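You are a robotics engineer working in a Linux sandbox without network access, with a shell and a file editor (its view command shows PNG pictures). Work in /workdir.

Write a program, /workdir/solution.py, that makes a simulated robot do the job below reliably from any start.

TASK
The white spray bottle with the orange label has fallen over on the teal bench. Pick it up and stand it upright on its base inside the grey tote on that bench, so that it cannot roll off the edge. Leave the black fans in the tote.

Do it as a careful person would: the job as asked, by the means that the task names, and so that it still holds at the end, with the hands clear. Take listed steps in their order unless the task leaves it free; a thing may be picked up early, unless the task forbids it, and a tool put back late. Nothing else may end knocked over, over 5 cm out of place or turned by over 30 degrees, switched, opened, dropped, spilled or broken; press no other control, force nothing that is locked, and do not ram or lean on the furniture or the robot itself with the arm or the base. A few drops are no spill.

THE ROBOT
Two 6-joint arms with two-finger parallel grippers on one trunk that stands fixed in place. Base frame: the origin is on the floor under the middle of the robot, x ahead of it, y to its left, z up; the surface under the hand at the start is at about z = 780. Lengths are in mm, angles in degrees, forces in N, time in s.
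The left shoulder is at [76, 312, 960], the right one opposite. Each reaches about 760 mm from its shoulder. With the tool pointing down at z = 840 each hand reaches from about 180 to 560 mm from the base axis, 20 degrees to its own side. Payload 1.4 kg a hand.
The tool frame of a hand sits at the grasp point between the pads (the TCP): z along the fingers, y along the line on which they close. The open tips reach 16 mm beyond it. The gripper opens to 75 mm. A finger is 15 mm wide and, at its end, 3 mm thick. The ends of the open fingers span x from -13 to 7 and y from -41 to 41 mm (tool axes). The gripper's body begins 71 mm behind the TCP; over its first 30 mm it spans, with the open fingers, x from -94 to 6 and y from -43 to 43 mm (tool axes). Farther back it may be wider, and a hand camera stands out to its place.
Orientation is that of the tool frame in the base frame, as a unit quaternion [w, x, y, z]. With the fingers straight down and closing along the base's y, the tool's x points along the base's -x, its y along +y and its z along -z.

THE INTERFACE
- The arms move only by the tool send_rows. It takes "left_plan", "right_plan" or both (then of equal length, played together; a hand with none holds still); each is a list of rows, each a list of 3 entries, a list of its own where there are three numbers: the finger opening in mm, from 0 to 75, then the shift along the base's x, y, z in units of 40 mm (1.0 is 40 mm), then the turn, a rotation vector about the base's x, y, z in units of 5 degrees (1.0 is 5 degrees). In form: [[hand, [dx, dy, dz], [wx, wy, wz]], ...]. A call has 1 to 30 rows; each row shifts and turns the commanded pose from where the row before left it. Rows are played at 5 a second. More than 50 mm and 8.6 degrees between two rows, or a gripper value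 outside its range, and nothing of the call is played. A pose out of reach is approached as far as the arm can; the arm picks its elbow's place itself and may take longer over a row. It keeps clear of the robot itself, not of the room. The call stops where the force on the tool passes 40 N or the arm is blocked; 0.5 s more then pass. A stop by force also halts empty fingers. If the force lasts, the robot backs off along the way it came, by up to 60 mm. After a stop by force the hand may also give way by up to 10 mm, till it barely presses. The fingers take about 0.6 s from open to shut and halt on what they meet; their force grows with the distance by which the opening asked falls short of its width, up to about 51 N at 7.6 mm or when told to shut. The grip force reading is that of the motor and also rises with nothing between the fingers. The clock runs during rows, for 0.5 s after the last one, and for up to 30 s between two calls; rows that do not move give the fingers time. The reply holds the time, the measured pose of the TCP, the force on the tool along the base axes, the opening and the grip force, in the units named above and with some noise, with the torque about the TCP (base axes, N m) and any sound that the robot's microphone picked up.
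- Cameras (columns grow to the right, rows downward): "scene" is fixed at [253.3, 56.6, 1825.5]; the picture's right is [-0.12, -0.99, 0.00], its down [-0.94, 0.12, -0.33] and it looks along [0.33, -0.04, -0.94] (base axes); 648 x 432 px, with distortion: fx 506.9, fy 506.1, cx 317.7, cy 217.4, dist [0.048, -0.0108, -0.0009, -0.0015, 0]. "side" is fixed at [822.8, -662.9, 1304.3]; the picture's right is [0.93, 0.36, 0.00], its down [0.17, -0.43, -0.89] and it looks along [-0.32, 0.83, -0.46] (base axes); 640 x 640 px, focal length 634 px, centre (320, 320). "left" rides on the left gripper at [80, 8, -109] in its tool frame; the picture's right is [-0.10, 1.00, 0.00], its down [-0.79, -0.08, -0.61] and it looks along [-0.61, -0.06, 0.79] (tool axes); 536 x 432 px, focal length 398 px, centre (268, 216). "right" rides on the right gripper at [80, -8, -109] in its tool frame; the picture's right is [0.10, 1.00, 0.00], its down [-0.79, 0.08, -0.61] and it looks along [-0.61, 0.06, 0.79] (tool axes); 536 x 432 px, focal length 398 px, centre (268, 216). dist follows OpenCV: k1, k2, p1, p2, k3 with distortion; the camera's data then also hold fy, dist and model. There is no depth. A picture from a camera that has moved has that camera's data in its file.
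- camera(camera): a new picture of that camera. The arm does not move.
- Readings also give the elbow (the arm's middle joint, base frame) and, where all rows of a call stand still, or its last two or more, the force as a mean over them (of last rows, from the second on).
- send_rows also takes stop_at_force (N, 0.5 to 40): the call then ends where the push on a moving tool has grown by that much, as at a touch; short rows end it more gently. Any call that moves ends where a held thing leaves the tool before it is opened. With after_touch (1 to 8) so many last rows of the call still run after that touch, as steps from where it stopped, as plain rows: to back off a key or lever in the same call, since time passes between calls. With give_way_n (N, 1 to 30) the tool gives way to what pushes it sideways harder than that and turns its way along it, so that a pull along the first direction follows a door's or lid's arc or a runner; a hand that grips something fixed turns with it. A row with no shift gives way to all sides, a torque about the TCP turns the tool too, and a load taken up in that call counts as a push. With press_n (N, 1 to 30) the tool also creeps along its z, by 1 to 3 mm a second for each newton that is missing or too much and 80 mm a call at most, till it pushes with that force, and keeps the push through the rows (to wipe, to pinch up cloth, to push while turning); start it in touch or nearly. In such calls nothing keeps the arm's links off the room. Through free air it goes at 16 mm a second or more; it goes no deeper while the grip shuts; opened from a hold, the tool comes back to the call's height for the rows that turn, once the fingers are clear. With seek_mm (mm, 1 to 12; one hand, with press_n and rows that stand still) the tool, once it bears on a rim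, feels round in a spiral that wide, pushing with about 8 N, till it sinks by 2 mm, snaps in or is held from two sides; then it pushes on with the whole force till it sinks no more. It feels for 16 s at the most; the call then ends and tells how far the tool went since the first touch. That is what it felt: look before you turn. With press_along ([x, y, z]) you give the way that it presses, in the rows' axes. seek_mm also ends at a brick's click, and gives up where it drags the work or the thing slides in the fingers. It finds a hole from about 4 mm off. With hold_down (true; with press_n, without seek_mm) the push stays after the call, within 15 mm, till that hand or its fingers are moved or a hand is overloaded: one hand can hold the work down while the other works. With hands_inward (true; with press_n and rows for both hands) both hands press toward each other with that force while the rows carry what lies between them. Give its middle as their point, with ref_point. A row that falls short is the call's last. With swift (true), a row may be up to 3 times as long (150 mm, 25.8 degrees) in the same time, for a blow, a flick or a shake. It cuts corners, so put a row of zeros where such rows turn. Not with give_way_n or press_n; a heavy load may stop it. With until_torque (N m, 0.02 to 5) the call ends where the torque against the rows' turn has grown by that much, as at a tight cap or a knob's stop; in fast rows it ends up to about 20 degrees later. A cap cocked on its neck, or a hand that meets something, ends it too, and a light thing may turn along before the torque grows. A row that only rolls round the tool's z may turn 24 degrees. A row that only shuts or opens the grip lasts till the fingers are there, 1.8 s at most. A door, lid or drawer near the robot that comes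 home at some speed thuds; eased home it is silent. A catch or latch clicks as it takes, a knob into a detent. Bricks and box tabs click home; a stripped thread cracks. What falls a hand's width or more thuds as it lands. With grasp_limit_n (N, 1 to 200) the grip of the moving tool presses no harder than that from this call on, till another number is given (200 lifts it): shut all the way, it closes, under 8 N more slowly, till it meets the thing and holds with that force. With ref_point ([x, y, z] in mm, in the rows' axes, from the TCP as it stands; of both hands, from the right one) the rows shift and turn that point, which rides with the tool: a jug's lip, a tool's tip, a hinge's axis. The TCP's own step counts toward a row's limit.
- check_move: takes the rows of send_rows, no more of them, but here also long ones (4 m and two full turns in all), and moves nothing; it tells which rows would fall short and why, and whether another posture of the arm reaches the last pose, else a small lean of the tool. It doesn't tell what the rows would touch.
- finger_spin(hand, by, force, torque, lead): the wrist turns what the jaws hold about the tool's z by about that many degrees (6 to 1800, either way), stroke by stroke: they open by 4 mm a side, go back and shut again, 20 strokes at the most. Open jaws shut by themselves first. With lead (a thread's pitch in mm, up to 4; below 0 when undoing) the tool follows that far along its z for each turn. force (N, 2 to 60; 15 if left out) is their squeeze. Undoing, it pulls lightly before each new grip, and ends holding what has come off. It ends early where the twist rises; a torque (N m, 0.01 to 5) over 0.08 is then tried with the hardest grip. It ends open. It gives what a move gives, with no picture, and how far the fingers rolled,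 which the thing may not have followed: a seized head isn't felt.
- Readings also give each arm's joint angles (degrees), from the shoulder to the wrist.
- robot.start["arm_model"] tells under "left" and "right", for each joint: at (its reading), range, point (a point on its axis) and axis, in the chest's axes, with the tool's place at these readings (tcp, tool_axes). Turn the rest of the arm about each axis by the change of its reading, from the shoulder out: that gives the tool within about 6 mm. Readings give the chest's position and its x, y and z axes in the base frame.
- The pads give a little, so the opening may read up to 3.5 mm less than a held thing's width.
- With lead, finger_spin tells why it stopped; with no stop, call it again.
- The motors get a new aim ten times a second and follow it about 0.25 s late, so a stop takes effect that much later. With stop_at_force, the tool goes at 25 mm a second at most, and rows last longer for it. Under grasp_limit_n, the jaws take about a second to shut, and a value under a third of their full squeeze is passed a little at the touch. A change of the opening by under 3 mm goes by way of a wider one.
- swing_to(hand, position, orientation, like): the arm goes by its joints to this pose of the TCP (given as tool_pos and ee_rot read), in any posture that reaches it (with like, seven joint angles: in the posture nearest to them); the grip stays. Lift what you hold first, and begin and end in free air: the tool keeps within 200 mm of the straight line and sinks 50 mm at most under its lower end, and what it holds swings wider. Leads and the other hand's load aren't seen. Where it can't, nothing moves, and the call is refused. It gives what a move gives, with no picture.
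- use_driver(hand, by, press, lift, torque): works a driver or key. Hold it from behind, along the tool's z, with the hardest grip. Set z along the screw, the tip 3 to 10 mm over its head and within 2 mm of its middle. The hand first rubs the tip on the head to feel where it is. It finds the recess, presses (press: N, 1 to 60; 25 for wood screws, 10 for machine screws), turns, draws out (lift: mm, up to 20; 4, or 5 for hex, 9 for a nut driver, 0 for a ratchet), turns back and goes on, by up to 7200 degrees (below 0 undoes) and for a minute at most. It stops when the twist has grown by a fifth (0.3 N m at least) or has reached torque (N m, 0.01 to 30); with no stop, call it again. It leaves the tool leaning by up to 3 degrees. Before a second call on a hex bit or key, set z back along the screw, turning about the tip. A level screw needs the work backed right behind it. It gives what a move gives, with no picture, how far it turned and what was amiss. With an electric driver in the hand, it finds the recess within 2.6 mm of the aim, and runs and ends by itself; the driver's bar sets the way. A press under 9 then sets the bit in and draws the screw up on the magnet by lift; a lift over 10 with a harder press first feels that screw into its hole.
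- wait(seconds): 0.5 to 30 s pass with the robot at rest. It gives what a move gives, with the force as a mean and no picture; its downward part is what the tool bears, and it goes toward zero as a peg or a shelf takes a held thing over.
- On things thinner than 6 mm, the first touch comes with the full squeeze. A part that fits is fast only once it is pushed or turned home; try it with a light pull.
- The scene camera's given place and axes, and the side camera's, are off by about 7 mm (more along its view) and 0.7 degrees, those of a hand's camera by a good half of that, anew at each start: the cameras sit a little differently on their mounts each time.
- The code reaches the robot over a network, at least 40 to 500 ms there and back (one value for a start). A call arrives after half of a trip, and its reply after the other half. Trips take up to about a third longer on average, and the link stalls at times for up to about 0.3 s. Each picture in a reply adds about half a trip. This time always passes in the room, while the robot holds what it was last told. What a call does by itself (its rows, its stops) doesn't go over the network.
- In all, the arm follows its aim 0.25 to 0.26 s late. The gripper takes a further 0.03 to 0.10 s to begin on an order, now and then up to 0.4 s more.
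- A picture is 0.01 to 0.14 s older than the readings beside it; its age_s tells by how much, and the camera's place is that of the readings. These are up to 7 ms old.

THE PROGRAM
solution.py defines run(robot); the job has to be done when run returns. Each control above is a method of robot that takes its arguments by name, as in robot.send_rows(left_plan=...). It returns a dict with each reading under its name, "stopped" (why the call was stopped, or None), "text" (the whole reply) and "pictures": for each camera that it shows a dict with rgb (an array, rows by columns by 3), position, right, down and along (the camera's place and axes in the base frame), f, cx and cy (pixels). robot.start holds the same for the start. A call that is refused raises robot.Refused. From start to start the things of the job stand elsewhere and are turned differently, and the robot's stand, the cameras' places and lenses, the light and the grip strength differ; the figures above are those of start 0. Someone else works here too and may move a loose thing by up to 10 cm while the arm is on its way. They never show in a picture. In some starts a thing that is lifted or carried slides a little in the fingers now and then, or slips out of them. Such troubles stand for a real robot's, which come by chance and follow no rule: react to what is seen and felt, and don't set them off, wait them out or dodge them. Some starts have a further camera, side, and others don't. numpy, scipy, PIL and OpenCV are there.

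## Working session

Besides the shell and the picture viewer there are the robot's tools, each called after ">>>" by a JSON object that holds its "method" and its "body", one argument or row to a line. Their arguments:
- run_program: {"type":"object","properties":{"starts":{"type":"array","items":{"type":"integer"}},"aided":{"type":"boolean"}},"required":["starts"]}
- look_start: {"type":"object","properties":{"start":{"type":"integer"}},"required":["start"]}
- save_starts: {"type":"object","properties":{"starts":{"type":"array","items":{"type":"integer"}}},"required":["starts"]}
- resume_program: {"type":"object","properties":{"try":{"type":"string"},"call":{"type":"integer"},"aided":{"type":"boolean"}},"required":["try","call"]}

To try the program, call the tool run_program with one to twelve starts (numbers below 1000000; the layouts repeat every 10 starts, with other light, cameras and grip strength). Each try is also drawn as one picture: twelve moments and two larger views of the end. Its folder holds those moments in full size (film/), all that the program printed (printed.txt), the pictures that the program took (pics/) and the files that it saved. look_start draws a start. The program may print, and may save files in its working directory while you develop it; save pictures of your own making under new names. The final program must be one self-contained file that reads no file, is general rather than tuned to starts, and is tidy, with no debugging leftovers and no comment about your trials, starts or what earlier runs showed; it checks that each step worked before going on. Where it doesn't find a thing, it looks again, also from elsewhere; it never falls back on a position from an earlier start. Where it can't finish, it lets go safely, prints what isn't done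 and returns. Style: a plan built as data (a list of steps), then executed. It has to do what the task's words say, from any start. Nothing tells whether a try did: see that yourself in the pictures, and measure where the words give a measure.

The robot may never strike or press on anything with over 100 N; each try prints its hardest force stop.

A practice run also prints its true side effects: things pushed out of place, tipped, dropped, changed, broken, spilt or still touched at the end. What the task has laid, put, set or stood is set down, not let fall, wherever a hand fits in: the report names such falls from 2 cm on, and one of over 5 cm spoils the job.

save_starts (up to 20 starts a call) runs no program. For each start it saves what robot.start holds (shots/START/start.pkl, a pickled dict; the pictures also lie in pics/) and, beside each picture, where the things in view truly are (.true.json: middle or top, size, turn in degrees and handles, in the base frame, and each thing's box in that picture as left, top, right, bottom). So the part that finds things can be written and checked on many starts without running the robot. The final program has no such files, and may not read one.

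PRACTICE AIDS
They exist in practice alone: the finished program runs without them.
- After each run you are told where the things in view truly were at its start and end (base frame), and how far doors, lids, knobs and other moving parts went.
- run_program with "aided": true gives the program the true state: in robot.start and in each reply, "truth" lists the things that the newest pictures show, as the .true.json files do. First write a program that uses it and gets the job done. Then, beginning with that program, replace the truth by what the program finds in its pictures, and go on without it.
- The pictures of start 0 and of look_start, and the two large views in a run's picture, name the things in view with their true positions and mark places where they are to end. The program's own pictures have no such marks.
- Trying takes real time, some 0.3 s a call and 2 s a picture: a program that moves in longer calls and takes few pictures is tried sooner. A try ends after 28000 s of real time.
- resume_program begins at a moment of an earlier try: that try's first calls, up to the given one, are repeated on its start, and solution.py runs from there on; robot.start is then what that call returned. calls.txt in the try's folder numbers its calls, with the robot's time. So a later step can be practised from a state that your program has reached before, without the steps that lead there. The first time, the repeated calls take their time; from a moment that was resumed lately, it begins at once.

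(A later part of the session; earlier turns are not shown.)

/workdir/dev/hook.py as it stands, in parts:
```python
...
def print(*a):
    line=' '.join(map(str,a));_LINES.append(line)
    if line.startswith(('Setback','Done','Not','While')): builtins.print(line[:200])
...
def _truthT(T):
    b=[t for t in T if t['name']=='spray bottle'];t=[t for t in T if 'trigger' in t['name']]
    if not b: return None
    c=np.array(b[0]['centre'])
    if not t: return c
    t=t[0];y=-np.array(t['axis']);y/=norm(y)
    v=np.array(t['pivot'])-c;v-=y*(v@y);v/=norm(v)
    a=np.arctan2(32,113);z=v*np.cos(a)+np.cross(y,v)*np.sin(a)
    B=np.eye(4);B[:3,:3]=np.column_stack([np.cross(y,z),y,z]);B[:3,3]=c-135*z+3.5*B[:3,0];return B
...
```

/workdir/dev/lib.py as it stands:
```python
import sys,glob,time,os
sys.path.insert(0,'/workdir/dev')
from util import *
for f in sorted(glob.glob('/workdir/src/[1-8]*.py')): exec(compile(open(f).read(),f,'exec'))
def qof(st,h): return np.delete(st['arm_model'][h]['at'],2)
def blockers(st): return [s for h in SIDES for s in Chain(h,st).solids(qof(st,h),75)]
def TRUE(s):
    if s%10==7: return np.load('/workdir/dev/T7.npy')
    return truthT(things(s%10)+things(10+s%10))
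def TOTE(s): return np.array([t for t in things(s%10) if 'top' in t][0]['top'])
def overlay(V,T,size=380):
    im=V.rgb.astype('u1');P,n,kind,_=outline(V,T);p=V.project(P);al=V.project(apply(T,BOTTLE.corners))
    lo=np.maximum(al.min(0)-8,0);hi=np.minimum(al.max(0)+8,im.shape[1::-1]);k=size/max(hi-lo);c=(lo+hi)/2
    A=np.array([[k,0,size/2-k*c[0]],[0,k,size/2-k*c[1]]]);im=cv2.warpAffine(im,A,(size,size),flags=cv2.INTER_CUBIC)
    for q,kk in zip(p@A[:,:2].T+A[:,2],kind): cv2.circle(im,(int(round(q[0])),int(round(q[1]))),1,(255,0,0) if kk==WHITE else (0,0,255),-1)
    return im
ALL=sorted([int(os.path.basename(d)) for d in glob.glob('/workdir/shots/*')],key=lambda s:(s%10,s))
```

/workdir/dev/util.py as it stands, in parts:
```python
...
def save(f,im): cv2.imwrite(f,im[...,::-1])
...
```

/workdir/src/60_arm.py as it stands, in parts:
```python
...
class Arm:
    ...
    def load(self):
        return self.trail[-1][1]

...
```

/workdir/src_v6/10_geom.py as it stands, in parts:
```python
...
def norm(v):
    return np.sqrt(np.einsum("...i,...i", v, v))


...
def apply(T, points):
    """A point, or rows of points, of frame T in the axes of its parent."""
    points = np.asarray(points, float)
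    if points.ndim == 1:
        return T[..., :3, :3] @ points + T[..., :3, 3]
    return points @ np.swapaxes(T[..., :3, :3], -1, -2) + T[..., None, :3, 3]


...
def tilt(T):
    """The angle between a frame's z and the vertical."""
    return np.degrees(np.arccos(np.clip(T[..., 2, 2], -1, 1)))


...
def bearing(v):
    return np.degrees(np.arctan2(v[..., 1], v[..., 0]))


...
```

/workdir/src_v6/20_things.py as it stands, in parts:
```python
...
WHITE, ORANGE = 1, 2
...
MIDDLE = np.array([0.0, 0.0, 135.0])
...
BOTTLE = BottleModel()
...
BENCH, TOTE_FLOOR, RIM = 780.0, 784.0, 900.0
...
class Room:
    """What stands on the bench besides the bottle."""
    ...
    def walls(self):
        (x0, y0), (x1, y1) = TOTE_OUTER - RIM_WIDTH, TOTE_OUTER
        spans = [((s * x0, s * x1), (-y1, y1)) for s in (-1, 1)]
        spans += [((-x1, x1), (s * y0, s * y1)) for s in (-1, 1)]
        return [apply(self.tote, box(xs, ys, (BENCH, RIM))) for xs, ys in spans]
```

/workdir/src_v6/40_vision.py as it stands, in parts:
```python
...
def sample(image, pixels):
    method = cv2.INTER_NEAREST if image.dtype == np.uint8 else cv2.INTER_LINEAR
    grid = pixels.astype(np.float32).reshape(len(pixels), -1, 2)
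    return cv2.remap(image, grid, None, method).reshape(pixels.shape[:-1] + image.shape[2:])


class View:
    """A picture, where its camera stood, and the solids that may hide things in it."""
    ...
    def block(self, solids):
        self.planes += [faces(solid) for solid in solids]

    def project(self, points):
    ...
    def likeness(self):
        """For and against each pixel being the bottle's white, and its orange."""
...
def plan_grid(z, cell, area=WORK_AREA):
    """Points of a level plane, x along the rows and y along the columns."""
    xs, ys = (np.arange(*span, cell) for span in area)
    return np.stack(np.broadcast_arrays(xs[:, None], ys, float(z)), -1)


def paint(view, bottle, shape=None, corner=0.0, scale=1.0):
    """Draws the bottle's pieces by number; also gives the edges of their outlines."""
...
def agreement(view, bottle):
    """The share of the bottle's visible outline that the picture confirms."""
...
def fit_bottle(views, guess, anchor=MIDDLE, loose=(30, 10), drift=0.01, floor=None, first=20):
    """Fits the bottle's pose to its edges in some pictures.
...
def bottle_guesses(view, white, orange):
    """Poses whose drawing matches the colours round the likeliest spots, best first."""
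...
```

```bash
cd /workdir; grep -v "sight\|fingers" runs/050_start411/dev.txt | cut -c1-230 | head -130
```

```text
   look True scene tote (array([716.,  53.]), 0.6, [[777.0, 53.0], [788.0, 170.0], [787.0, -67.0]]) bottle [435. 156. 809.] up [-57.  -8.   0.] yaw -82 | mid err [-18.   6.   2.] 14s
   look True scene tote (array([716.,  53.]), 0.6, [[777.0, 53.0], [788.0, 170.0], [787.0, -67.0]]) bottle [435. 156. 809.] up [-57.  -8.   0.] yaw -82 | mid err [-18.   6.   2.] 22s
   way 4.27 left seat [  0.   0. 198.] az 90 ang 270.0->270.0 end [495. 165. 809.] up [-57.  -8.   0.] yaw -82 top 809 lean 90 4s
Step: go near the bottle
     move l t=208.5 n=1 w=0.0 at [240. 124. 925.] err [-0.8  1.7 -1.8] [ 0.3 -0.4 -0.4] dq [ 0.2 -0.4  0.8 -0.5  0.5 -0.2] gap 50.1
Step: check that nothing has moved
Step: look at the bottle closely
Step: close in on it
     move l t=212.2 n=3 w=0.0 at [251. 137. 863.] err [-1.6  3.1 -1.9] [ 0.4 -0.1  0.4] dq [-0.2 -0.3  0.9 -0.4  0.4  0.2] gap 50.1
     move l t=214.8 n=3 w=0.0 at [251. 138. 810.] err [-3.5  2.3 -2.7] [0.1 0.2 0.1] dq [-0.  -0.1  1.  -0.6 -0.   0.1] gap 50.1
     move l t=216.9 n=1 w=0.0 at [247. 146. 812.] err [-3.1  2.2 -2.3] [0.3 0.5 0.1] dq [-0.1  0.2  0.6 -0.2 -0.   0.1] gap 50.1
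     move l t=218.1 n=1 w=0.0 at [247. 145. 814.] err [-3.   1.3  0.3] [-0.   0.2 -0.3] dq [ 0.1 -0.5  0.7 -0.  -0.1 -0.2] gap 50.1
     skew [3.  3.6 1.4] offs [[10.0, 15.0, -3.0]] miss [-2.3  2.   0.7]
Step: pinch it lightly
Step: push it to where there is more room
     move l t=226.3 n=4 w=0.0 at [309. 160. 818.] err [-32.4   2.1   2.5] [ 0.3  7.1 -0.7] dq [ 0.8  0.1  1.3  5.2 -2.6 -0.2] gap 29.9
     move l t=227.9 n=1 w=0.0 at [308. 160. 818.] err [-0.8  0.1  0. ] [-0.3  0.6 -0.1] dq [-0.2  0.3 -0.2  0.4 -0.4 -0.3] gap 29.9
Step: let go of it
Step: take the hand away
     move l t=233.0 n=8 w=0.0 at [332. 158. 929.] err [8.8 5.3 1.8] [ 0.1  1.4 -0.2] dq [-1.5  2.6 -3.7  2.5 -0.2 -1.8] gap 49.5
     move l t=238.2 n=1 w=0.0 at [ 309.  478. 1156.] err [-0.3  3.1  8.4] [0.3 0.9 0. ] dq [-0.2  2.  -4.3  2.8  0.5 -0.6] gap 49.5
   look True scene tote (array([716.,  53.]), 0.6, [[777.0, 53.0], [788.0, 170.0], [787.0, -67.0]]) bottle [496. 168. 809.] up [-57.  -5.   0.] yaw -85 | mid err [-18.   7.   3.] 15s
   way 4.24 left seat [  0.   0. 198.] az 75 ang 257.5->232.5 end [376. 182. 780.] up [ 0. -0. 57.] yaw 35 top 809 lean 6 2s
Step: go near the bottle
     move l t=263.7 n=2 w=0.0 at [277. 123. 916.] err [ 0.3 -0.4  0.1] [-0.5  1.4 -0.5] dq [-0.6  0.6 -0.7  0.5 -1.3 -1.3] gap 49.5
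Step: check that nothing has moved
Step: look at the bottle closely
Step: close in on it
     move l t=267.6 n=3 w=0.0 at [301. 148. 860.] err [-0.8 -1.2  1.6] [-0.2  1.3 -0.6] dq [-0.2  0.5 -1.1  1.2 -0.9 -0.8] gap 49.5
     move l t=270.1 n=3 w=0.0 at [312. 159. 812.] err [-0.3  0.   2. ] [ 0.   1.  -0.4] dq [-0.2  0.3 -0.9  1.2 -0.5 -0.6] gap 49.5
     move l t=271.9 n=1 w=0.0 at [310. 157. 810.] err [-2.7  0.9  1.3] [-0.3  1.5 -0.9] dq [-0.3 -0.  -0.3  1.  -1.1 -1.3] gap 49.5
     move l t=273.3 n=1 w=0.0 at [310. 156. 810.] err [-2.6  0.2  1.2] [-0.4  1.5 -0.9] dq [-0.3  0.  -0.3  0.9 -1.2 -1.3] gap 49.5
     skew [1.4 1.1 1.4] offs [[13.0, 2.0, -3.0]] miss [-1.9  1.8  0.7]
Step: pinch it lightly
Step: tip it up
     move l t=296.3 n=15 w=0.0 at [396. 192. 983.] err [8.  3.7 6. ] [ 0.3 -5.5  0. ] dq [-0.6 -0.7  0.9 -5.2 -0.7 -0.7] gap 30.1
Step: check that it stands
     observe [412. 223. 783.] up [-4. -9. 56.] yaw 42 skew [-0.2  2.8  1.4] offs [[15.0, 1.0, -14.0]] fans 3 tote [730.  47.] | err head [ 0.  3. -5.] base [-5.  3. -5.] rot [0.1 1.  0.7] true tilt 10.3
     move l t=300.0 n=4 w=0.0 at [414. 227. 975.] err [-0.6  0.9 -7.2] [0.8 0.1 0.3] dq [-0.1  0.2  1.  -1.5  0.9  0.2] gap 30.0
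     observe [412. 225. 775.] up [ 0. -0. 57.] yaw 43 skew [-0.5  2.8  1.7] offs [[15.0, 3.0, -15.0]] fans 3 tote [730.  48.] | err head [-0.  3. -5.] base [-4.  5. -5.] rot [0.4 0.7 0.5] true tilt 0.6
Step: let go of it
Step: take the hand away
     move l t=305.9 n=8 w=0.0 at [ 380.  314. 1040.] err [ 0.7 -1.3  6.6] [-1.2 -1.  -0.7] dq [ 0.2  0.7 -1.3  2.2 -1.2 -2.1] gap 49.9
     move l t=314.8 n=1 w=0.0 at [ 309.  476. 1154.] err [-0.5  1.2  6.3] [-0.1  1.  -0.3] dq [-0.1  1.8 -3.7  2.8  0.2 -0.6] gap 49.9
   look False scene tote (array([716.,  53.]), 0.6, [[777.0, 53.0], [788.0, 170.0], [787.0, -67.0]]) bottle None 9s
     move l t=326.8 n=1 w=0.0 at [ 138.  594. 1152.] err [-0.6 -0.4  4.3] [-0.8  0.7 -0.3] dq [ 0.1  1.5 -2.9  2.4  0.3 -0.4] gap 49.9
     move r t=330.0 n=1 w=0.0 at [ 139. -598. 1143.] err [ 0.1 -3.3 -4.6] [0.4 0.6 0.3] dq [ 0.1  0.6  0.5 -0.5  0.2 -0.5] gap 75.0
   look True scene tote (array([716.,  53.]), 0.6, [[774.0, 50.0], [788.0, 170.0], [787.0, -67.0]]) bottle [397. 226. 780.] up [ 0. -0. 57.] yaw 43 | mid err [-19.   6.   0.] 9s
   way 0.98 right seat [ -2.   0. 247.] az 0 ang 90.0->90.0 end [652.  50. 784.] up [ 0.  0. 57.] yaw 76 top 945 lean 10 4s
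Step: go near the bottle
     move r t=357.9 n=2 w=0.0 at [ 312.  145. 1021.] err [-0.8 -0.4 -1.1] [ 0.3 -0.2  0.3] dq [-0.   0.2  0.6 -1.2 -0.3 -0.1] gap 75.0
Step: check that nothing has moved
Step: look at the bottle closely
Step: close in on it
     move r t=362.1 n=3 w=0.0 at [ 355.  189. 1036.] err [-1.1  0.8  0.9] [0.2 0.  0.3] dq [ 0.1 -0.1  0.  -0.  -0.2  0.1] gap 75.0
     move r t=364.6 n=3 w=0.0 at [ 395.  222. 1036.] err [-0.8  0.1 -0.5] [0.2 0.1 0.2] dq [ 0.  -0.   0.3 -0.4 -0.2  0.2] gap 75.0
     skew [ 4.5 -1.5  0.8] offs [[2.0, 0.0, 12.0]] miss [-0.3  0.5 -0.9]
Step: pinch it firmly
Step: lift it
     move r t=374.5 n=9 w=8.0 at [ 399.  218. 1039.] err [ -4.8  -1.9 -18.1] [-2.9  2.8  0.3] dq [ 0.2  0.2  1.   3.2 -0.1 -0.4] gap 23.5 model [0.2 1.  3.2 0. ] q [ 43.  43.  73. -22.  31.  -1.] lag [2.9 1.8 7.  0.7]
Setback: the move was stopped in row 30 (right hand): the arm was blocked; the commanded pose is now the measured one
     move r t=380.9 n=2 w=0.0 at [ 396.  215. 1037.] err [-2.9 -2.5 12.9] [ 1.7 -0.5  1. ] dq [-0.2 -1.   0.6 -2.5 -1.3  1.6] gap 23.8
     move r t=385.9 n=8 w=0.0 at [ 420.  108. 1055.] err [-2.6  0.6 -6.3] [-0.6  0.5 -0.1] dq [ 0.3 -0.1  0.9  0.6  0.4 -0.6] gap 74.8
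     move l t=389.3 n=1 w=0.0 at [ 310.  474. 1149.] err [ 0.9 -0.8  1.4] [-0.7  1.  -0.6] dq [ 0.1  1.5 -2.3  2.  -0.3 -0.4] gap 49.9
     move r t=398.9 n=1 w=0.0 at [ 309. -477. 1150.] err [-0.7 -2.2  2.5] [-0.6 -0.  -0.2] dq [-0.1  0.1 -0.5  0.1  0.4 -0.3] gap 74.8
   look True scene tote (array([716.,  53.]), 0.6, [[777.0, 53.0], [788.0, 170.0], [787.0, -67.0]]) bottle [383. 206. 780.] up [-0.  0. 57.] yaw 106 | err head [-18.   6.  -0.] base [-18.   4.  -0.] rot [-0.4 -0.1  1.3] true tilt 
   way 1.83 right seat [ -2.   0. 249.] az 0 ang 80.0->80.0 end [645. -46. 784.] up [ 0.  0. 57.] yaw 76 top 940 lean 0 1s
Step: go near the bottle
     move r t=419.4 n=1 w=0.0 at [ 417.   80. 1009.] err [-2.6 -1.1 -3.2] [-0.2  1.1 -0.1] dq [ 0.   0.   1.  -1.2  0.3  1.2] gap 74.8
Step: check that nothing has moved
Step: look at the bottle closely
Step: close in on it
     move r t=423.7 n=3 w=0.0 at [ 391.  155. 1042.] err [-2.5 -1.1  0.1] [ 0.4 -0.2 -0.1] dq [ 0.1 -0.3  1.  -1.2  0.2  0.2] gap 74.8
     move r t=426.1 n=3 w=0.0 at [ 378.  205. 1038.] err [-1.1  0.6 -1.6] [-0.3  0.2  0.1] dq [ 0.1 -0.   0.1  0.5 -0.  -0.2] gap 74.8
     move r t=427.9 n=1 w=0.0 at [ 379.  204. 1034.] err [ 1.1 -0.3 -3.1] [-0.3 -0.3 -0. ] dq [-0.1  0.2  0.   0.5 -0.2 -0.7] gap 74.8
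     move r t=429.1 n=1 w=0.0 at [ 377.  204. 1038.] err [-1.3  0.3  0.5] [0.4 0.4 0.1] dq [ 0.1  0.2  0.1 -1.2  0.2  1. ] gap 74.8
     skew [ 5.3 -2.7  0.8] offs [[-6.0, 3.0, 10.0]] miss [-1.5  0.9 -0.6]
Step: pinch it firmly
Step: lift it
     move r t=436.4 n=9 w=8.0 at [ 373.  204. 1035.] err [ -5.9  -1.6 -23. ] [-3.9  4.   1.6] dq [ 0.1  0.8  1.2  2.7 -1.5  0.9] gap 23.5 model [ 0.8  1.2  2.7 -1.5] q [ 43.  46.  83. -57.  23.  21.] lag [ 2.7 -1.3  3.6 -1.9]
Setback: the move was stopped in row 16 (right hand): the arm was blocked; the commanded pose is now the measured one
     move r t=442.2 n=2 w=0.0 at [ 371.  202. 1033.] err [-1.4 -1.9  7. ] [ 1.  -0.4  0.5] dq [-0.1 -0.2 -0.1 -2.4 -0.5  1.7] gap 24.0
     move r t=447.3 n=8 w=0.0 at [ 414.   99. 1061.] err [2.5 0.  3.5] [ 0.8 -0.9 -0.4] dq [-0.1  0.2 -0.6 -0.7  0.4  0. ] gap 75.0
     move r t=458.2 n=1 w=0.0 at [ 307. -474. 1158.] err [-2.3  0.9 10. ] [-1.  -0.6  0.8] dq [-0.1 -0.2 -2.   1.2 -0.2 -1. ] gap 75.0
   look True scene tote (array([716.,  53.]), 0.6, [[774.0, 50.0], [788.0, 170.0], [787.0, -67.0]]) bottle [359. 189. 780.] up [-0.  0. 57.] yaw 113 | err head [-18.   6.  -0.] base [-18.   5.  -0.] rot [-0.1 -0.1  1.2] true tilt 
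   way 2.37 right seat [ -2.   0. 247.] az 0 ang 100.0->100.0 end [661. -22. 784.] up [ 0.  0. 57.] yaw 61 top 943 lean 6 57s
Step: go near the bottle
     move r t=498.8 n=1 w=0.0 at [ 406.   85. 1047.] err [1.6 2.  5.3] [ 0.5 -2.1 -0. ] dq [ 0.2 -0.4 -0.6 -0.3  0.7 -0.8] gap 75.0
Step: check that nothing has moved
Step: look at the bottle closely
Step: close in on it
     move r t=503.3 n=3 w=0.0 at [ 373.  142. 1032.] err [-3.7  1.  -7.6] [-0.8  0.9  0.7] dq [ 0.3  0.7 -0.1  1.4 -0.3 -0.8] gap 75.0
     move r t=505.8 n=3 w=0.0 at [ 355.  188. 1032.] err [-1.7  1.2 -1.3] [-0.4 -0.2  0.4] dq [ 0.2  0.3 -0.7  1.5  0.1 -1. ] gap 75.0
     move r t=507.5 n=1 w=0.0 at [ 357.  186. 1034.] err [ 0.2  0.2 -1. ] [-0.1 -0.2  0.2] dq [ 0.   0.3 -0.5  0.9 -0.1 -0.8] gap 75.0
     skew [ 3.8 -1.7  2. ] offs [[-3.0, 2.0, 12.0]] miss [-1.5  1.3 -1.9]
Step: pinch it firmly
Step: lift it
     move r t=515.1 n=9 w=8.0 at [ 352.  191. 1138.] err [-3.9  4.7 80.4] [10.2 -9.3  1.9] dq [ 0.3 -3.7 -2.8 -7.  -1.6 -0.3] gap 0.0 model [0. 0. 0. 0.] q [ 48.  21.  88. -19.  43. -11.] lag [1.9 0.7 4.9 1.4]
Setback: the move was stopped in row 20 (right hand): the held thing left the tool; the commanded pose is now the measured one
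     move r t=521.7 n=8 w=0.0 at [ 359.   85. 1157.] err [-1.7  3.5 -6.7] [-0.8  0.8  0.5] dq [ 0.5  0.6 -0.1  0.8  0.  -0.3] gap 75.0
     move r t=531.4 n=1 w=0.0 at [ 309. -476. 1150.] err [-0.8 -1.2  1.7] [-0.3  0.2 -0.1] dq [-0.   0.2 -0.6  0.4  0.4 -0.2] gap 75.0
   look False scene tote (array([716.,  53.]), 0.6, [[777.0, 53.0], [788.0, 170.0], [787.0, -67.0]]) bottle None 12s
     move l t=545.6 n=1 w=0.0 at [ 138.  594. 1149.] err [-0.6 -0.   1. ] [-1.3  0.7 -0.3] dq [ 0.   1.5 -2.3  2.2  0.1 -0.4] gap 49.9
     move r t=548.8 n=1 w=0.0 at [ 138. -594. 1149.] err [-0.8  0.   1.1] [ 0.2  0.  -0.2] dq [-0.1  0.3 -0.6  0.5  0.1  0.1] gap 75.0
   look False scene tote (array([716.,  53.]), 0.6, [[777.0, 53.0], [788.0, 170.0], [787.0, -67.0]]) bottle None 12s
     move l t=565.6 n=1 w=0.0 at [ 245.  268. 1149.] err [-4.3  1.6 -2.8] [ 0.2  2.2 -0.5] dq [-0.7  0.8 -0.6  2.  -0.8 -0.9] gap 49.9
     move r t=571.2 n=1 w=0.0 at [ 246. -269. 1150.] err [-4.  -2.2 -1.8] [ 0.1  0.7 -0.2] dq [-0.8 -0.4  0.4  0.7 -0.5 -0.4] gap 75.0
   look True scene tote (array([716.,  53.]), 0.6, [[777.0, 53.0], [788.0, 170.0], [787.0, -67.0]]) bottle [369. 175. 780.] up [ 0.  0. 57.] yaw 94 | err head [-2. -3. -0.] base [-2. -3. -0.] rot [-0.1 -0.  -1.9] true tilt 0.1 40s
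   way 1.97 right seat [ -2.   0. 249.] az 0 ang 80.0->80.0 end [645. -46. 784.] up [ 0.  0. 57.] yaw 76 top 940 lean 0 1s
Step: go near the bottle
     move r t=613.6 n=2 w=0.0 at [ 370.   46. 1009.] err [-6.8  0.5 -2.6] [-0.1  0.4  0.5] dq [ 0.5 -0.4  1.2 -0.7 -0.   0.2] gap 75.0
Step: check that nothing has moved
Setback: the bottle is no longer where it was
     move l t=619.1 n=1 w=0.0 at [ 312.  475. 1148.] err [2.2 0.3 0.1] [-0.8  1.7 -0.6] dq [ 0.3  2.3 -3.   2.5  0.1 -0.4] gap 49.9
     move r t=628.8 n=1 w=0.0 at [ 309. -477. 1151.] err [-0.6 -2.1  3.5] [-0.6 -0.1 -0. ] dq [-0.2  0.2 -0.9  0.3  0.2 -0.4] gap 75.0
   look False scene tote (array([716.,  53.]), 0.6, [[777.0, 53.0], [788.0, 170.0], [787.0, -67.0]]) bottle None 11s
     move l t=642.3 n=1 w=0.0 at [ 140.  595. 1148.] err [ 1.4  0.3 -0.4] [-1.5  0.5 -0.7] dq [ 0.1  1.7 -2.1  2.  -0.3 -0.5] gap 49.9
     move r t=645.5 n=1 w=0.0 at [ 141. -597. 1152.] err [ 2.  -2.7  3.7] [-1.  -0.2  0.3] dq [ 0.3  0.1 -0.5 -0.6  0.  -0.1] gap 75.0
   look False scene tote (array([716.,  53.]), 0.6, [[777.0, 53.0], [788.0, 170.0], [787.0, -67.0]]) bottle None 11s
     move l t=661.1 n=1 w=0.0 at [ 247.  268. 1149.] err [-2.9  1.5 -2.5] [ 0.9  2.1 -0.5] dq [-0.1  1.2 -0.9  2.   0.1 -0.7] gap 49.9
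     move r t=666.8 n=1 w=0.0 at [ 246. -269. 1150.] err [-3.8 -2.6 -1.7] [ 0.1  0.6 -0.6] dq [-0.8 -0.5  0.4  0.6 -0.3 -0.1] gap 75.0
   look True scene tote (array([716.,  53.]), 0.6, [[777.0, 53.0], [788.0, 170.0], [787.0, -67.0]]) bottle [369. 176. 780.] up [-0. -0. 57.] yaw 94 | err head [-2. -3. -0.] base [-2. -3. -0.] rot [-0.1 -0.  -1.9] true tilt 0.1 34s
   way 2.16 right seat [ -2.   0. 247.] az 0 ang 80.0->80.0 end [677. -53. 784.] up [ 0.  0. 57.] yaw 76 top 943 lean 6 38s
Step: go near the bottle
     move r t=716.0 n=2 w=0.0 at [ 370.   47. 1008.] err [-6.7  0.5 -1.8] [-0.2  0.3  0.6] dq [ 0.5 -0.5  1.1 -0.3 -0.2  0.1] gap 75.0
Step: check that nothing has moved
Setback: the bottle is no longer where it was
     move l t=721.5 n=1 w=0.0 at [ 311.  476. 1148.] err [1.4 0.6 0.3] [-1.1  1.7 -0.4] dq [-0.   2.5 -3.3  2.9 -0.2 -0.4] gap 49.9
     move r t=731.2 n=1 w=0.0 at [ 309. -476. 1150.] err [-0.3 -1.2  2.4] [-0.1 -0.2 -0. ] dq [-0.3  0.2 -0.7  0.3 -0.2 -0.2] gap 75.0
   look False scene tote (array([716.,  53.]), 0.6, [[777.0, 53.0], [788.0, 170.0], [787.0, -67.0]]) bottle None 11s
```

View /workdir/runs/050_start411/film.png

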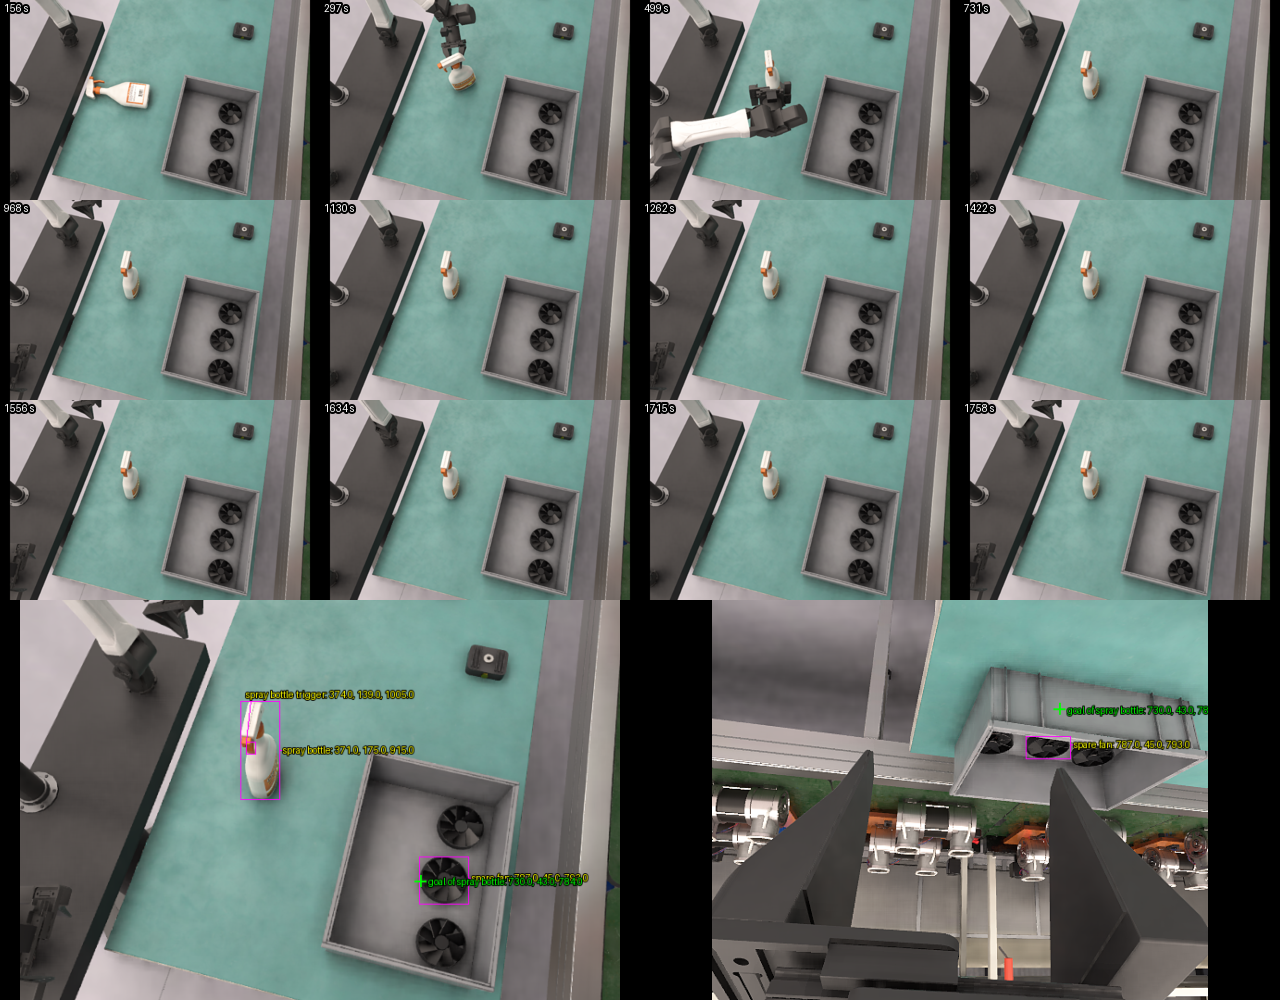

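```bash
cd /workdir; cat src/40_vision.py
```

```text
# -------------------------------------------------------------------- vision

WORK_AREA = ((120, 1000), (-750, 750))  # x and y between which things are looked for


def sample(image, pixels):
    method = cv2.INTER_NEAREST if image.dtype == np.uint8 else cv2.INTER_LINEAR
    grid = pixels.astype(np.float32).reshape(len(pixels), -1, 2)
    return cv2.remap(image, grid, None, method).reshape(pixels.shape[:-1] + image.shape[2:])


class View:
    """A picture, where its camera stood, and the solids that may hide things in it."""

    def __init__(self, picture, correction, blockers):
        self.lens = picture
        left, _, right = np.linalg.svd(np.column_stack([picture[k] for k in ("right", "down", "along")]))
        self.axes = correction[:3, :3] @ left @ right
        self.eye = apply(correction, picture["position"])
        self.rgb = np.asarray(picture["rgb"], np.float32)[..., :3]
        red, green, blue = np.moveaxis(self.rgb, -1, 0)
        self.white = np.sqrt(self.rgb.min(2) / 255)
        self.orange = (np.clip(2 * (red - blue) / (red + 25) - 0.3, 0, 1)
                       * np.clip(6 * (red - green) / (red + 25) + 0.6, 0, 1))
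        self.teal = np.clip(8 * (np.minimum(green, blue + 20) - red) / (green + 25) - 0.8, 0, 1)
        self.blockers = list(blockers)
        self.planes = [faces(solid) for solid in self.blockers]

    def block(self, solids):
        self.planes += [faces(solid) for solid in solids]

    def project(self, points):
        local = (points - self.eye) @ self.axes
        x, y = np.moveaxis(local[..., :2] / np.maximum(local[..., 2:], 8), -1, 0)
        k1, k2, p1, p2, k3 = self.lens.get("dist", np.zeros(5))
        r = np.minimum(x * x + y * y, 1.5)
        grow = 1 + r * (k1 + r * (k2 + r * k3))
        x, y = (x * grow + 2 * p1 * x * y + p2 * (r + 2 * x * x),
                y * grow + 2 * p2 * x * y + p1 * (r + 2 * y * y))
        f = self.lens["f"]
        return np.stack([self.lens["cx"] + f * x, self.lens["cy"] + self.lens.get("fy", f) * y], -1) - 0.5

    def shows(self, pixels):
        return ((pixels > 2) & (pixels < np.array(self.white.shape[::-1]) - 3)).all(-1)

    def at_height(self, point, z):
        """Where the line of sight through a point meets a level plane."""
        return self.eye + (point - self.eye) * (z - self.eye[2]) / (point[2] - self.eye[2])

    def hidden(self, points, margin):
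        """Which points lie behind a blocker, each taken as grown by a margin."""
        hidden = np.zeros(len(points), bool)
        for planes in self.planes:
            near = planes[:, :3] @ self.eye + planes[:, 3] - margin
            far = points @ planes[:, :3].T + planes[:, 3] - margin
            crossing = near / np.where(near == far, 1e-9, near - far)
            enter = np.where(near > 0, np.where(far > 0, 2, crossing), 0).max(1)
            hidden |= enter < np.where((near <= 0) & (far > 0), crossing, 1).min(1)
        return hidden

    def unblocked(self, border=5):
        """A picture that is 0 on the blockers and some pixels round them, else 1."""
        mask = np.ones(self.white.shape, np.uint8)
        for solid in self.blockers:
            cv2.fillConvexPoly(mask, cv2.convexHull(self.project(solid).astype(np.int32)), 0)
        return cv2.erode(mask, np.ones((2 * border + 1,) * 2), borderValue=1).astype(np.float32)

    def likeness(self):
        """For and against each pixel being the bottle's white, and its orange."""
        bench = self.rgb[..., 1][self.teal > 0.9]
        level = np.median(bench) if bench.size else 130.0
        white = np.clip((self.rgb.min(2) / level - 1.05) / 0.2, -1, 1)
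        seen = self.unblocked()
        return seen * white, seen * np.maximum(3 * self.orange - 1, 0.3 * white - 0.5)


def plan_grid(z, cell, area=WORK_AREA):
    """Points of a level plane, x along the rows and y along the columns."""
    xs, ys = (np.arange(*span, cell) for span in area)
    return np.stack(np.broadcast_arrays(xs[:, None], ys, float(z)), -1)


def paint(view, bottle, shape=None, corner=0.0, scale=1.0):
    """Draws the bottle's pieces by number; also gives the edges of their outlines."""
    pixels = ((view.project(apply(bottle, BOTTLE.corners)) - corner) * scale).astype(np.float32)
    fine = np.round(pixels * 16).astype(np.int32)
    pieces, edges = np.zeros(shape or view.white.shape, np.uint8), []
    for i in BOTTLE.back_to_front(apply(inv(bottle), view.eye)):
        first, last = BOTTLE.starts[i:i + 2]
        hull = first + cv2.convexHull(pixels[first:last], returnPoints=False)[:, 0]
        cv2.fillConvexPoly(pieces, fine[hull], int(i) + 1, shift=4)
        edges += [(a, b, i + 1) for a, b in zip(hull, (*hull[1:], hull[0]))]
    return pieces, pixels, np.array(edges)


def outline(view, bottle):
    """Points on the bottle's visible outlines and colour borders: their places,
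    their outward normals in the picture, and the colours inside and outside."""
    pieces, pixels, edges = paint(view, bottle)
    run = pixels[edges[:, 1]] - pixels[edges[:, 0]]
    lengths = np.minimum(norm(run), 600) + 1e-6
    ends = np.cumsum(lengths)
    marks = np.arange(0, ends[-1], max(2.5, ends[-1] / 1500))
    k = np.searchsorted(ends, marks)
    left = ((ends[k] - marks) / lengths[k])[:, None]
    points = apply(bottle, BOTTLE.corners[edges[k, 0]] * left + BOTTLE.corners[edges[k, 1]] * (1 - left))
    normals = run[k, ::-1] * [1, -1] / (norm(run[k])[:, None] + 1e-6)
    at = view.project(points)
    inside, outside = BOTTLE.colour[edges[k, 2]], BOTTLE.colour[sample(pieces, at + 1.8 * normals)]
    keep = (sample(pieces, at - 0.8 * normals) == edges[k, 2]) & (inside != outside) & view.shows(at)
    keep &= (points - view.eye) @ view.axes[:, 2] > 25
    keep[keep] = ~view.hidden(points[keep], 3)
    return points[keep], normals[keep], inside[keep], outside[keep]


def edge_offsets(view, points, normals, inside, outside, reach):
    """How many pixels along each normal the expected edge is seen, and how surely."""
    steps = np.arange(-8, 9) * reach / 6
    lines = view.project(points)[:, None] + normals[:, None] * steps[:, None]
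    orange = 0.3 * sample(view.orange, lines)
    signal = np.where((inside == ORANGE)[:, None], orange,
                      np.where((outside == ORANGE)[:, None], -orange, sample(view.white, lines)))
    drop = np.maximum(signal[:, :-4] + signal[:, 1:-3] - signal[:, 3:-1] - signal[:, 4:], 0) / 2
    steps = steps[2:-2]
    best = np.clip((drop * np.exp(-0.7 * (steps / reach) ** 2)).argmax(1), 1, len(steps) - 2)
    before, peak, after = (drop[np.arange(len(best)), best + i] for i in (-1, 0, 1))
    part = np.clip((after - before) / (2 * np.maximum(2 * peak - before - after, 1e-3)), -1, 1)
    return steps[best] + part * reach / 6, np.clip(peak / 0.08, 0, 1) ** 2


def agreement(view, bottle):
    """The share of the bottle's visible outline that the picture confirms."""
    seen = outline(view, bottle)
    if len(seen[0]) < 25:
        return 0.0
    near = max(1.5, 0.8 * view.lens["f"] / norm(seen[0] - view.eye).min())
    offsets, sure = edge_offsets(view, *seen, 2 * near)
    return float(np.mean(sure * (np.abs(offsets) < near)))


def fit_bottle(views, guess, anchor=MIDDLE, loose=(30, 10), drift=0.01, floor=None, first=20):
    """Fits the bottle's pose to its edges in some pictures.

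    loose: how far the guess may be off (mm at the anchor point, degrees);
    drift: how far each camera may be from its given place; floor: the height
    at which the bottle rests; first: how far (mm) edges are looked for at first.
    Gives the pose and each camera's offset."""
    count = 6 + 3 * len(views)
    stiffness = np.concatenate([np.repeat(loose, 3), np.full(count - 6, drift)]) ** -2.0
    bottle, offsets = guess, np.zeros((len(views), 3))
    for search in np.geomspace(first, 2, 11):
        centre, rows = apply(bottle, anchor), []
        for i, view in enumerate(views):
            points, normals, *colours = outline(view, shift(*-offsets[i]) @ bottle)
            if len(points) < 10:
                continue
            reach = max(3, search * view.lens["f"] / np.median(norm(points - view.eye)))
            found, sure = edge_offsets(view, points, normals, *colours, reach)
            moved = view.project(points[:, None] + 0.1 * np.eye(3)) - view.project(points)[:, None]
            slope = 10 * (moved * normals[:, None]).sum(-1)
            rates = np.zeros((len(points), count))
            rates[:, :6] = np.hstack([slope, np.radians(np.cross(points + offsets[i] - centre, slope))])
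            rates[:, 6 + 3 * i:9 + 3 * i] = -slope
            rows.append(np.column_stack([rates / reach, found / reach, sure]))
        if not rows:
            break
        rates, found, sure = np.split(np.vstack(rows), [count, count + 1], axis=1)
        pull = np.concatenate([apply(guess, anchor) - centre, rotvec(guess @ inv(bottle)), -offsets.ravel()])
        known, wanted = np.diag(stiffness), stiffness * pull
        if floor is not None:
            corners = apply(bottle, BOTTLE.corners)
            low = corners[corners[:, 2].argmin()]
            rate = np.concatenate([UP, np.radians(np.cross(low - centre, UP)), np.zeros(count - 6)])
            known, wanted = known + np.outer(rate, rate) / 4, wanted + rate * (floor - low[2]) / 4
        step = np.zeros(count)
        for _ in range(3):
            weighted = rates * sure * 2 / (1 + ((found - rates @ step[:, None]) / 0.3) ** 2)
            step = np.linalg.solve(weighted.T @ rates + known, weighted.T @ found[:, 0] + wanted)
        bottle = shift(*step[:3]) @ turned(bottle, step[3:6], centre)
        offsets = offsets + step[6:].reshape(-1, 3)
    return bottle, offsets


def resting_poses():
    """Ways for the bottle to stand, lean or lie, with its middle over the origin."""
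    for lean, roll in [(0, 0), *itertools.product((35, 65, 90), (0, 90, 180, 270))]:
        for heading in range(0, 360, 15):
            bottle = turn(Z, heading) @ turn(Y, lean) @ turn(Z, roll) @ shift(*-MIDDLE)
            yield shift(z=BENCH - BOTTLE.lowest(bottle)) @ bottle


def bottle_guesses(view, white, orange):
    """Poses whose drawing matches the colours round the likeliest spots, best first."""
    grid = plan_grid(BENCH + 80, 6)
    near_white, near_orange = (ndimage.gaussian_filter(sample(np.maximum(m, 0), view.project(grid)), 7)
                               for m in (white, orange))
    promise, guesses = near_white * np.sqrt(near_orange), []
    for _ in range(3):
        spot = grid.reshape(-1, 3)[promise.argmax()]
        if promise.max() < 0.002:
            break
        promise[norm(grid - spot) < 220] = 0
        scale = norm(spot - view.eye) / view.lens["f"] / 4
        corner = view.project(spot) - 90 / scale
        window = corner + plan_grid(0, 1, ((0, 180), (0, 180)))[..., 1::-1] / scale
        maps = [sample(cv2.GaussianBlur(m, (0, 0), 1), window) for m in (white, orange)]
        for bottle in resting_poses():
            middle = view.at_height(spot, apply(bottle, MIDDLE)[2])
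            bottle = shift(*middle[:2]) @ bottle
            drawn = BOTTLE.colour[paint(view, bottle, (100, 100), corner + 40 / scale, scale)[0]]
            match = sum(cv2.matchTemplate(m, (drawn == colour).astype(np.float32), cv2.TM_CCORR)
                        for m, colour in zip(maps, (WHITE, ORANGE)))
            _, score, _, best = cv2.minMaxLoc(match)
            across = (view.project(middle + np.eye(3)[:2]) - view.project(middle)).T
            guesses.append((score, shift(*np.linalg.solve(across, (np.array(best) - 40) / scale)) @ bottle))
    return [bottle for _, bottle in sorted(guesses, key=lambda guess: -guess[0])]


def find_bottle(view):
    """The bottle's pose from one picture, or None."""
    white, orange = view.likeness()
    best, best_score = None, 0.0
    for guess in bottle_guesses(view, white, orange)[:14]:
        bottle, _ = fit_bottle([view], guess, loose=(25, 15))
        drawn = BOTTLE.colour[paint(view, bottle)[0]]
        pixel = norm(apply(bottle, MIDDLE) - view.eye) / view.lens["f"]
        area = white[drawn == WHITE].sum() + orange[drawn == ORANGE].sum()
        edges = agreement(view, bottle)
        if edges > 0.45 and area * pixel ** 2 > 1200 and area * edges > best_score:
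            best, best_score = bottle, area * edges
    return best


def refind_bottle(view, guess, anchor, span, loose):
    """The bottle's pose within `span` mm and `loose` degrees of a guess, and its agreement."""
    white, orange = (cv2.resize(m, None, fx=0.5, fy=0.5, interpolation=cv2.INTER_AREA) for m in view.likeness())
    steps = np.linspace(-span, span, 2 * int(span / 8) + 1)
    tries = shift(*(box(steps, steps, (-span / 2, 0, span / 2)) @ view.axes.T).T) @ guess
    drawings = (BOTTLE.colour[paint(view, bottle, white.shape, 0.5, 0.5)[0]] for bottle in tries)
    by_white, by_orange = np.array([(white[d == WHITE].sum(), orange[d == ORANGE].sum()) for d in drawings]).T
    best = {*np.argsort(-by_orange)[:3], *np.argsort(-by_white - by_orange)[:2]}
    fits = [fit_bottle([view], start, anchor, (span, loose), first=8)[0] for start in (guess, *tries[sorted(best)])]
    return max(((fit, agreement(view, fit)) for fit in fits), key=lambda pair: pair[1])


def rim_lines(inset):
    """Points along the tote's four sides, this far inside its outline."""
    x, y = TOTE_OUTER - inset
    along = np.linspace(-0.93, 0.93, 24)
    sides = [(s * x, along * y) for s in (-1, 1)] + [(along * x, s * y) for s in (-1, 1)]
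    return np.array([np.column_stack(np.broadcast_arrays(a, b, RIM)) for a, b in sides])


def rim_match(view, totes, blur):
    """How well each of some poses lays the tote's rim on a light band round a grey inside."""
    soft = cv2.GaussianBlur(view.rgb, (0, 0), blur)
    seen = view.unblocked()
    insets = (-4.5, 2.5, RIM_WIDTH - 2.5, RIM_WIDTH + 4.5)
    lines = [view.project(apply(totes, rim_lines(inset).reshape(-1, 3))) for inset in insets]
    beyond, outer, inner, within = (np.log(sample(soft, line) + 10) for line in lines)
    contrast = np.minimum(norm(outer - beyond), 0.35) + np.clip((inner - within).sum(-1) / 1.7, -0.1, 0.35)
    known = sample(seen, lines[0]) * view.shows(lines[0])
    sides = (contrast * known + 0.1 * (1 - known)).reshape(len(totes), 4, -1).mean(-1)
    green = sample(view.teal, np.concatenate(lines[2:], 1)).mean(-1)
    return np.sqrt(np.maximum(sides, 0)).mean(-1) - green


def tote_guesses(view):
    """Poses at which the tote would cover a gap in the teal of the bench, best first."""
    cell = 10
    grid = plan_grid(RIM, cell, ((0, 1300), (-1000, 1000)))
    teal = sample(view.teal, view.project(grid))
    places = np.zeros((0, 4))
    for yaw in range(-90, 90, 6):
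        cells = apply(turn(Z, -yaw), plan_grid(0, cell, ((-300, 301), (-300, 301))))
        out = outside_box(cells[..., :2], TOTE_OUTER)
        inside, round_it = out < -5, (out > 5) & (out < 45)
        fit = cv2.filter2D(teal, -1, round_it / round_it.sum() - 4 * inside / inside.sum())
        peaks = (fit == ndimage.maximum_filter(fit, 9)) & (fit > 0.03)
        places = np.vstack([places, np.column_stack([grid[peaks][:, :2], np.full(peaks.sum(), yaw), fit[peaks]])])
    return [shift(x, y) @ turn(Z, yaw) for x, y, yaw, _ in places[np.argsort(-places[:, 3])[:12]]]


def find_tote(view, guesses):
    """The tote's pose near one of some guesses, or None."""
    best = None, 0.38
    for tote in guesses:
        for span, step, blur in ((70, 7, 1.8), (9, 3, 1.0), (3, 1, 0.7)):
            moves = np.arange(-span, span + 1, step)
            dx, dy, spin = box(moves, moves, np.arange(-2, 3) * step * 0.28).T
            totes = tote @ shift(dx, dy) @ turn(Z, spin)
            match = rim_match(view, totes, blur)
            tote = totes[match.argmax()]
        if match.max() > best[1]:
            best = tote, match.max()
    return best[0]


def find_fans(view, room, bottle, least=0.13):
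    """The middles of the dark discs on the tote's floor that show at least this share of their edge."""
    view.blockers += room.walls() + ([] if bottle is None else [apply(bottle, solid) for solid in BOTTLE.solids])
    middles = apply(room.tote, plan_grid(FAN_TOP, 3, [(-r, r) for r in TOTE_INNER - FAN_RADIUS + 5])).reshape(-1, 3)
    light, seen = np.log(cv2.GaussianBlur(view.rgb.mean(2), (0, 0), 0.8) + 8), view.unblocked(2)
    inner, outer = (view.project(middles[:, None] + ring(0, r, r, count=36))
                    for r in (FAN_RADIUS - 4, FAN_RADIUS + 7))
    step = np.clip((sample(light, outer) - sample(light, inner) - 0.15) / 0.2, -1, 1)
    match = (step * sample(seen, inner) * sample(seen, outer)).mean(1)
    fans = []
    while match.max() > least:
        fans.append(middles[match.argmax(), :2])
        match[norm(middles[:, :2] - fans[-1]) < 1.8 * FAN_RADIUS] = 0
    return np.array(fans).reshape(-1, 2)
```

```bash
cd /workdir/dev; cat > t25.py <<'E'
from lib import *
import pickle
L=pickle.load(open('/workdir/runs/050_start411/log.pkl','rb'))
S=[(i,e) for i,e in enumerate(L) if e['camera']=='scene' and e['step']=='survey']
print([i for i,_ in S])
for i,e in S[2:10]:
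    v=View(e['picture'],np.eye(4),e['blockers']);v.block(Room(*e['room']).walls())
    white,orange=v.likeness()
    grid = plan_grid(BENCH + 80, 6)
    nw,no=(ndimage.gaussian_filter(sample(np.maximum(m, 0), v.project(grid)), 7) for m in (white, orange))
    pr=nw*np.sqrt(no);print(i,'promise',pr.max().round(4),grid.reshape(-1,3)[pr.argmax()],[t['centre'] for t in e['truth'] if t['name']=='spray bottle'])
    for g in bottle_guesses(v,white,orange)[:14:3]:
        b,_=fit_bottle([v],g,loose=(25,15));d=BOTTLE.colour[paint(v,b)[0]];px=norm(apply(b,MIDDLE)-v.eye)/v.lens['f']
        print('    ',b[:3,3].round(),round(tilt(b)),round(bearing(b[:3,0])),'edges %.2f'%agreement(v,b),'area',round(white[d==WHITE].sum()*px**2),round(orange[d==ORANGE].sum()*px**2))
from PIL import Image
i,e=S[8];v=View(e['picture'],np.eye(4),e['blockers']);white,orange=v.likeness();c=v.project(np.array([352.,180,915])).astype(int)
cr=lambda m:cv2.resize(m[c[1]-70:c[1]+70,c[0]-50:c[0]+50],None,fx=4,fy=4,interpolation=cv2.INTER_NEAREST)
g=lambda m:np.repeat(np.clip(m*127+127,0,255)[...,None],3,2)
Image.fromarray(np.hstack([cr(v.rgb),cr(g(white)),cr(g(orange))]).astype('u1')).save('/workdir/pics/edge_on.png')
E
OMP_NUM_THREADS=1 python3 t25.py
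```

```text
[0, 1, 10, 21, 22, 28, 35, 42, 43, 44, 47, 48, 49, 52, 53, 54, 57, 58, 59, 62, 63, 64, 67, 68, 69, 72, 73, 74, 77, 78, 79, 82, 83, 84, 87, 88, 89, 92, 93, 94, 97, 98, 99, 102, 103, 104]
10 promise 0.109 [330. 138. 860.] [[379.0, 154.0, 807.0]]
     [496. 169. 808.] 90 -85 edges 0.98 area 13565 2463
     [496. 164. 807.] 88 -89 edges 0.61 area 12147 1346
     [494. 171. 817.] 91 102 edges 0.43 area 8624 -110
     [445. 197. 800.] 34 -20 edges 0.29 area 6164 -218
     [371. 148. 803.] 29 162 edges 0.30 area 5758 -275
21 promise 0.0786 [348. 300. 860.] [[413.0, 217.0, 915.0]]
     [132. 562. 843.] 66 -122 edges 0.24 area 5616 -422
     [129. 615. 832.] 84 -155 edges 0.23 area 6003 -782
     [121. 604. 831.] 84 32 edges 0.23 area 6558 -450
     [126. 612. 844.] 89 -168 edges 0.23 area 5826 -841
     [114. 550. 838.] 65 106 edges 0.13 area 5106 -491
22 promise 0.0801 [348. 300. 860.] [[413.0, 217.0, 915.0]]
     [133. 556. 840.] 66 -123 edges 0.24 area 5112 -479
     [ 79. 617. 843.] 96 22 edges 0.14 area 7662 -1462
     [127. 598. 847.] 91 6 edges 0.19 area 6073 -538
     [397. 224. 787.] 1 44 edges 0.88 area -145 3014
     [140. 471. 814.] 37 -75 edges 0.04 area 2339 -315
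28 promise 0.0524 [354. 258. 860.] [[402.0, 197.0, 915.0]]
     [141. 523. 858.] 73 -134 edges 0.16 area 4270 -947
     [383. 204. 786.] 1 106 edges 0.69 area 1083 582
     [ 78. 559. 837.] 98 22 edges 0.09 area 4263 -1556
     [101. 538. 844.] 90 32 edges 0.03 area 1169 -613
     [378. 224. 814.] 33 -68 edges 0.50 area -926 217
35 promise 0.0557 [330. 234. 860.] [[378.0, 180.0, 915.0]]
     [360. 187. 788.] 1 113 edges 0.72 area 1146 498
     [146. 540. 864.] 98 162 edges 0.19 area 3840 -1470
     [350. 214. 823.] 35 -65 edges 0.45 area -1041 240
     [131. 541. 849.] 89 11 edges 0.13 area 3929 -641
     [118. 506. 829.] 90 61 edges 0.08 area -872 -1800
42 promise 0.0516 [306. 246. 860.] [[371.0, 175.0, 915.0]]
     [136. 519. 850.] 70 -127 edges 0.19 area 4041 -835
     [125. 551. 830.] 83 34 edges 0.14 area 4404 -566
     [133. 520. 854.] 72 62 edges 0.13 area 4327 -489
     [130. 557. 854.] 92 2 edges 0.13 area 4823 -616
     [ 97. 514. 864.] 102 152 edges 0.04 area 1347 -2450
43 promise 0.0521 [312. 246. 860.] [[371.0, 175.0, 915.0]]
     [141. 523. 859.] 73 -134 edges 0.17 area 4230 -988
     [128. 546. 845.] 91 7 edges 0.13 area 3950 -648
     [130. 514. 850.] 72 62 edges 0.11 area 3649 -497
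     [130. 559. 852.] 90 8 edges 0.12 area 4790 -606
     [128. 546. 839.] 88 101 edges 0.08 area -93 -961
44 promise 0.0512 [306. 246. 860.] [[371.0, 175.0, 915.0]]
     [353. 182. 786.] 1 97 edges 0.68 area 78 725
     [143. 564. 859.] 96 169 edges 0.25 area 3614 -1167
     [171. 423. 801.] 34 117 edges 0.07 area -1819 -610
     [352. 182. 786.] 1 97 edges 0.66 area 83 731
     [100. 541. 836.] 90 -148 edges 0.05 area -334 -1266
```

View /workdir/pics/edge_on.png

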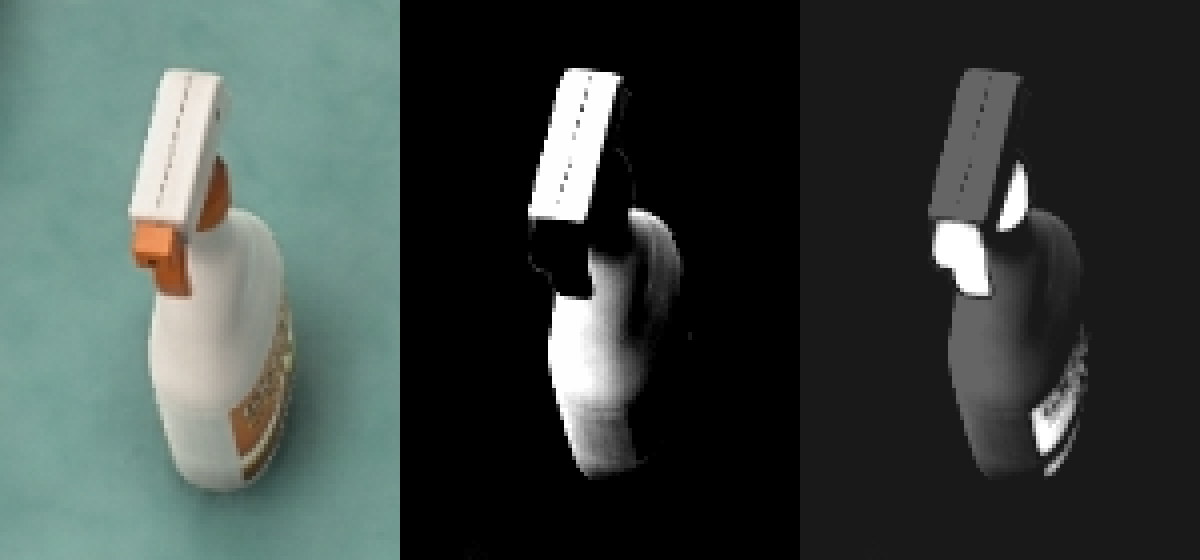

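```bash
cd /workdir; ls runs/*/log.pkl | wc -l; du -sh runs; ls shots | wc -l; grep -c "look False" runs/*/dev.txt | grep -v ":0" | head -40; grep -h "look " runs/*/dev.txt | wc -l; free -g | head -2; df -h . | tail -1
```

```text
121
4.9G	runs
48
runs/045_start411/dev.txt:1
runs/050_start411/dev.txt:27
1006
               total        used        free      shared  buff/cache   available
Mem:               3           0           3           0           0           3
/dev/vda        252G  6.5G   75G   8% /
```

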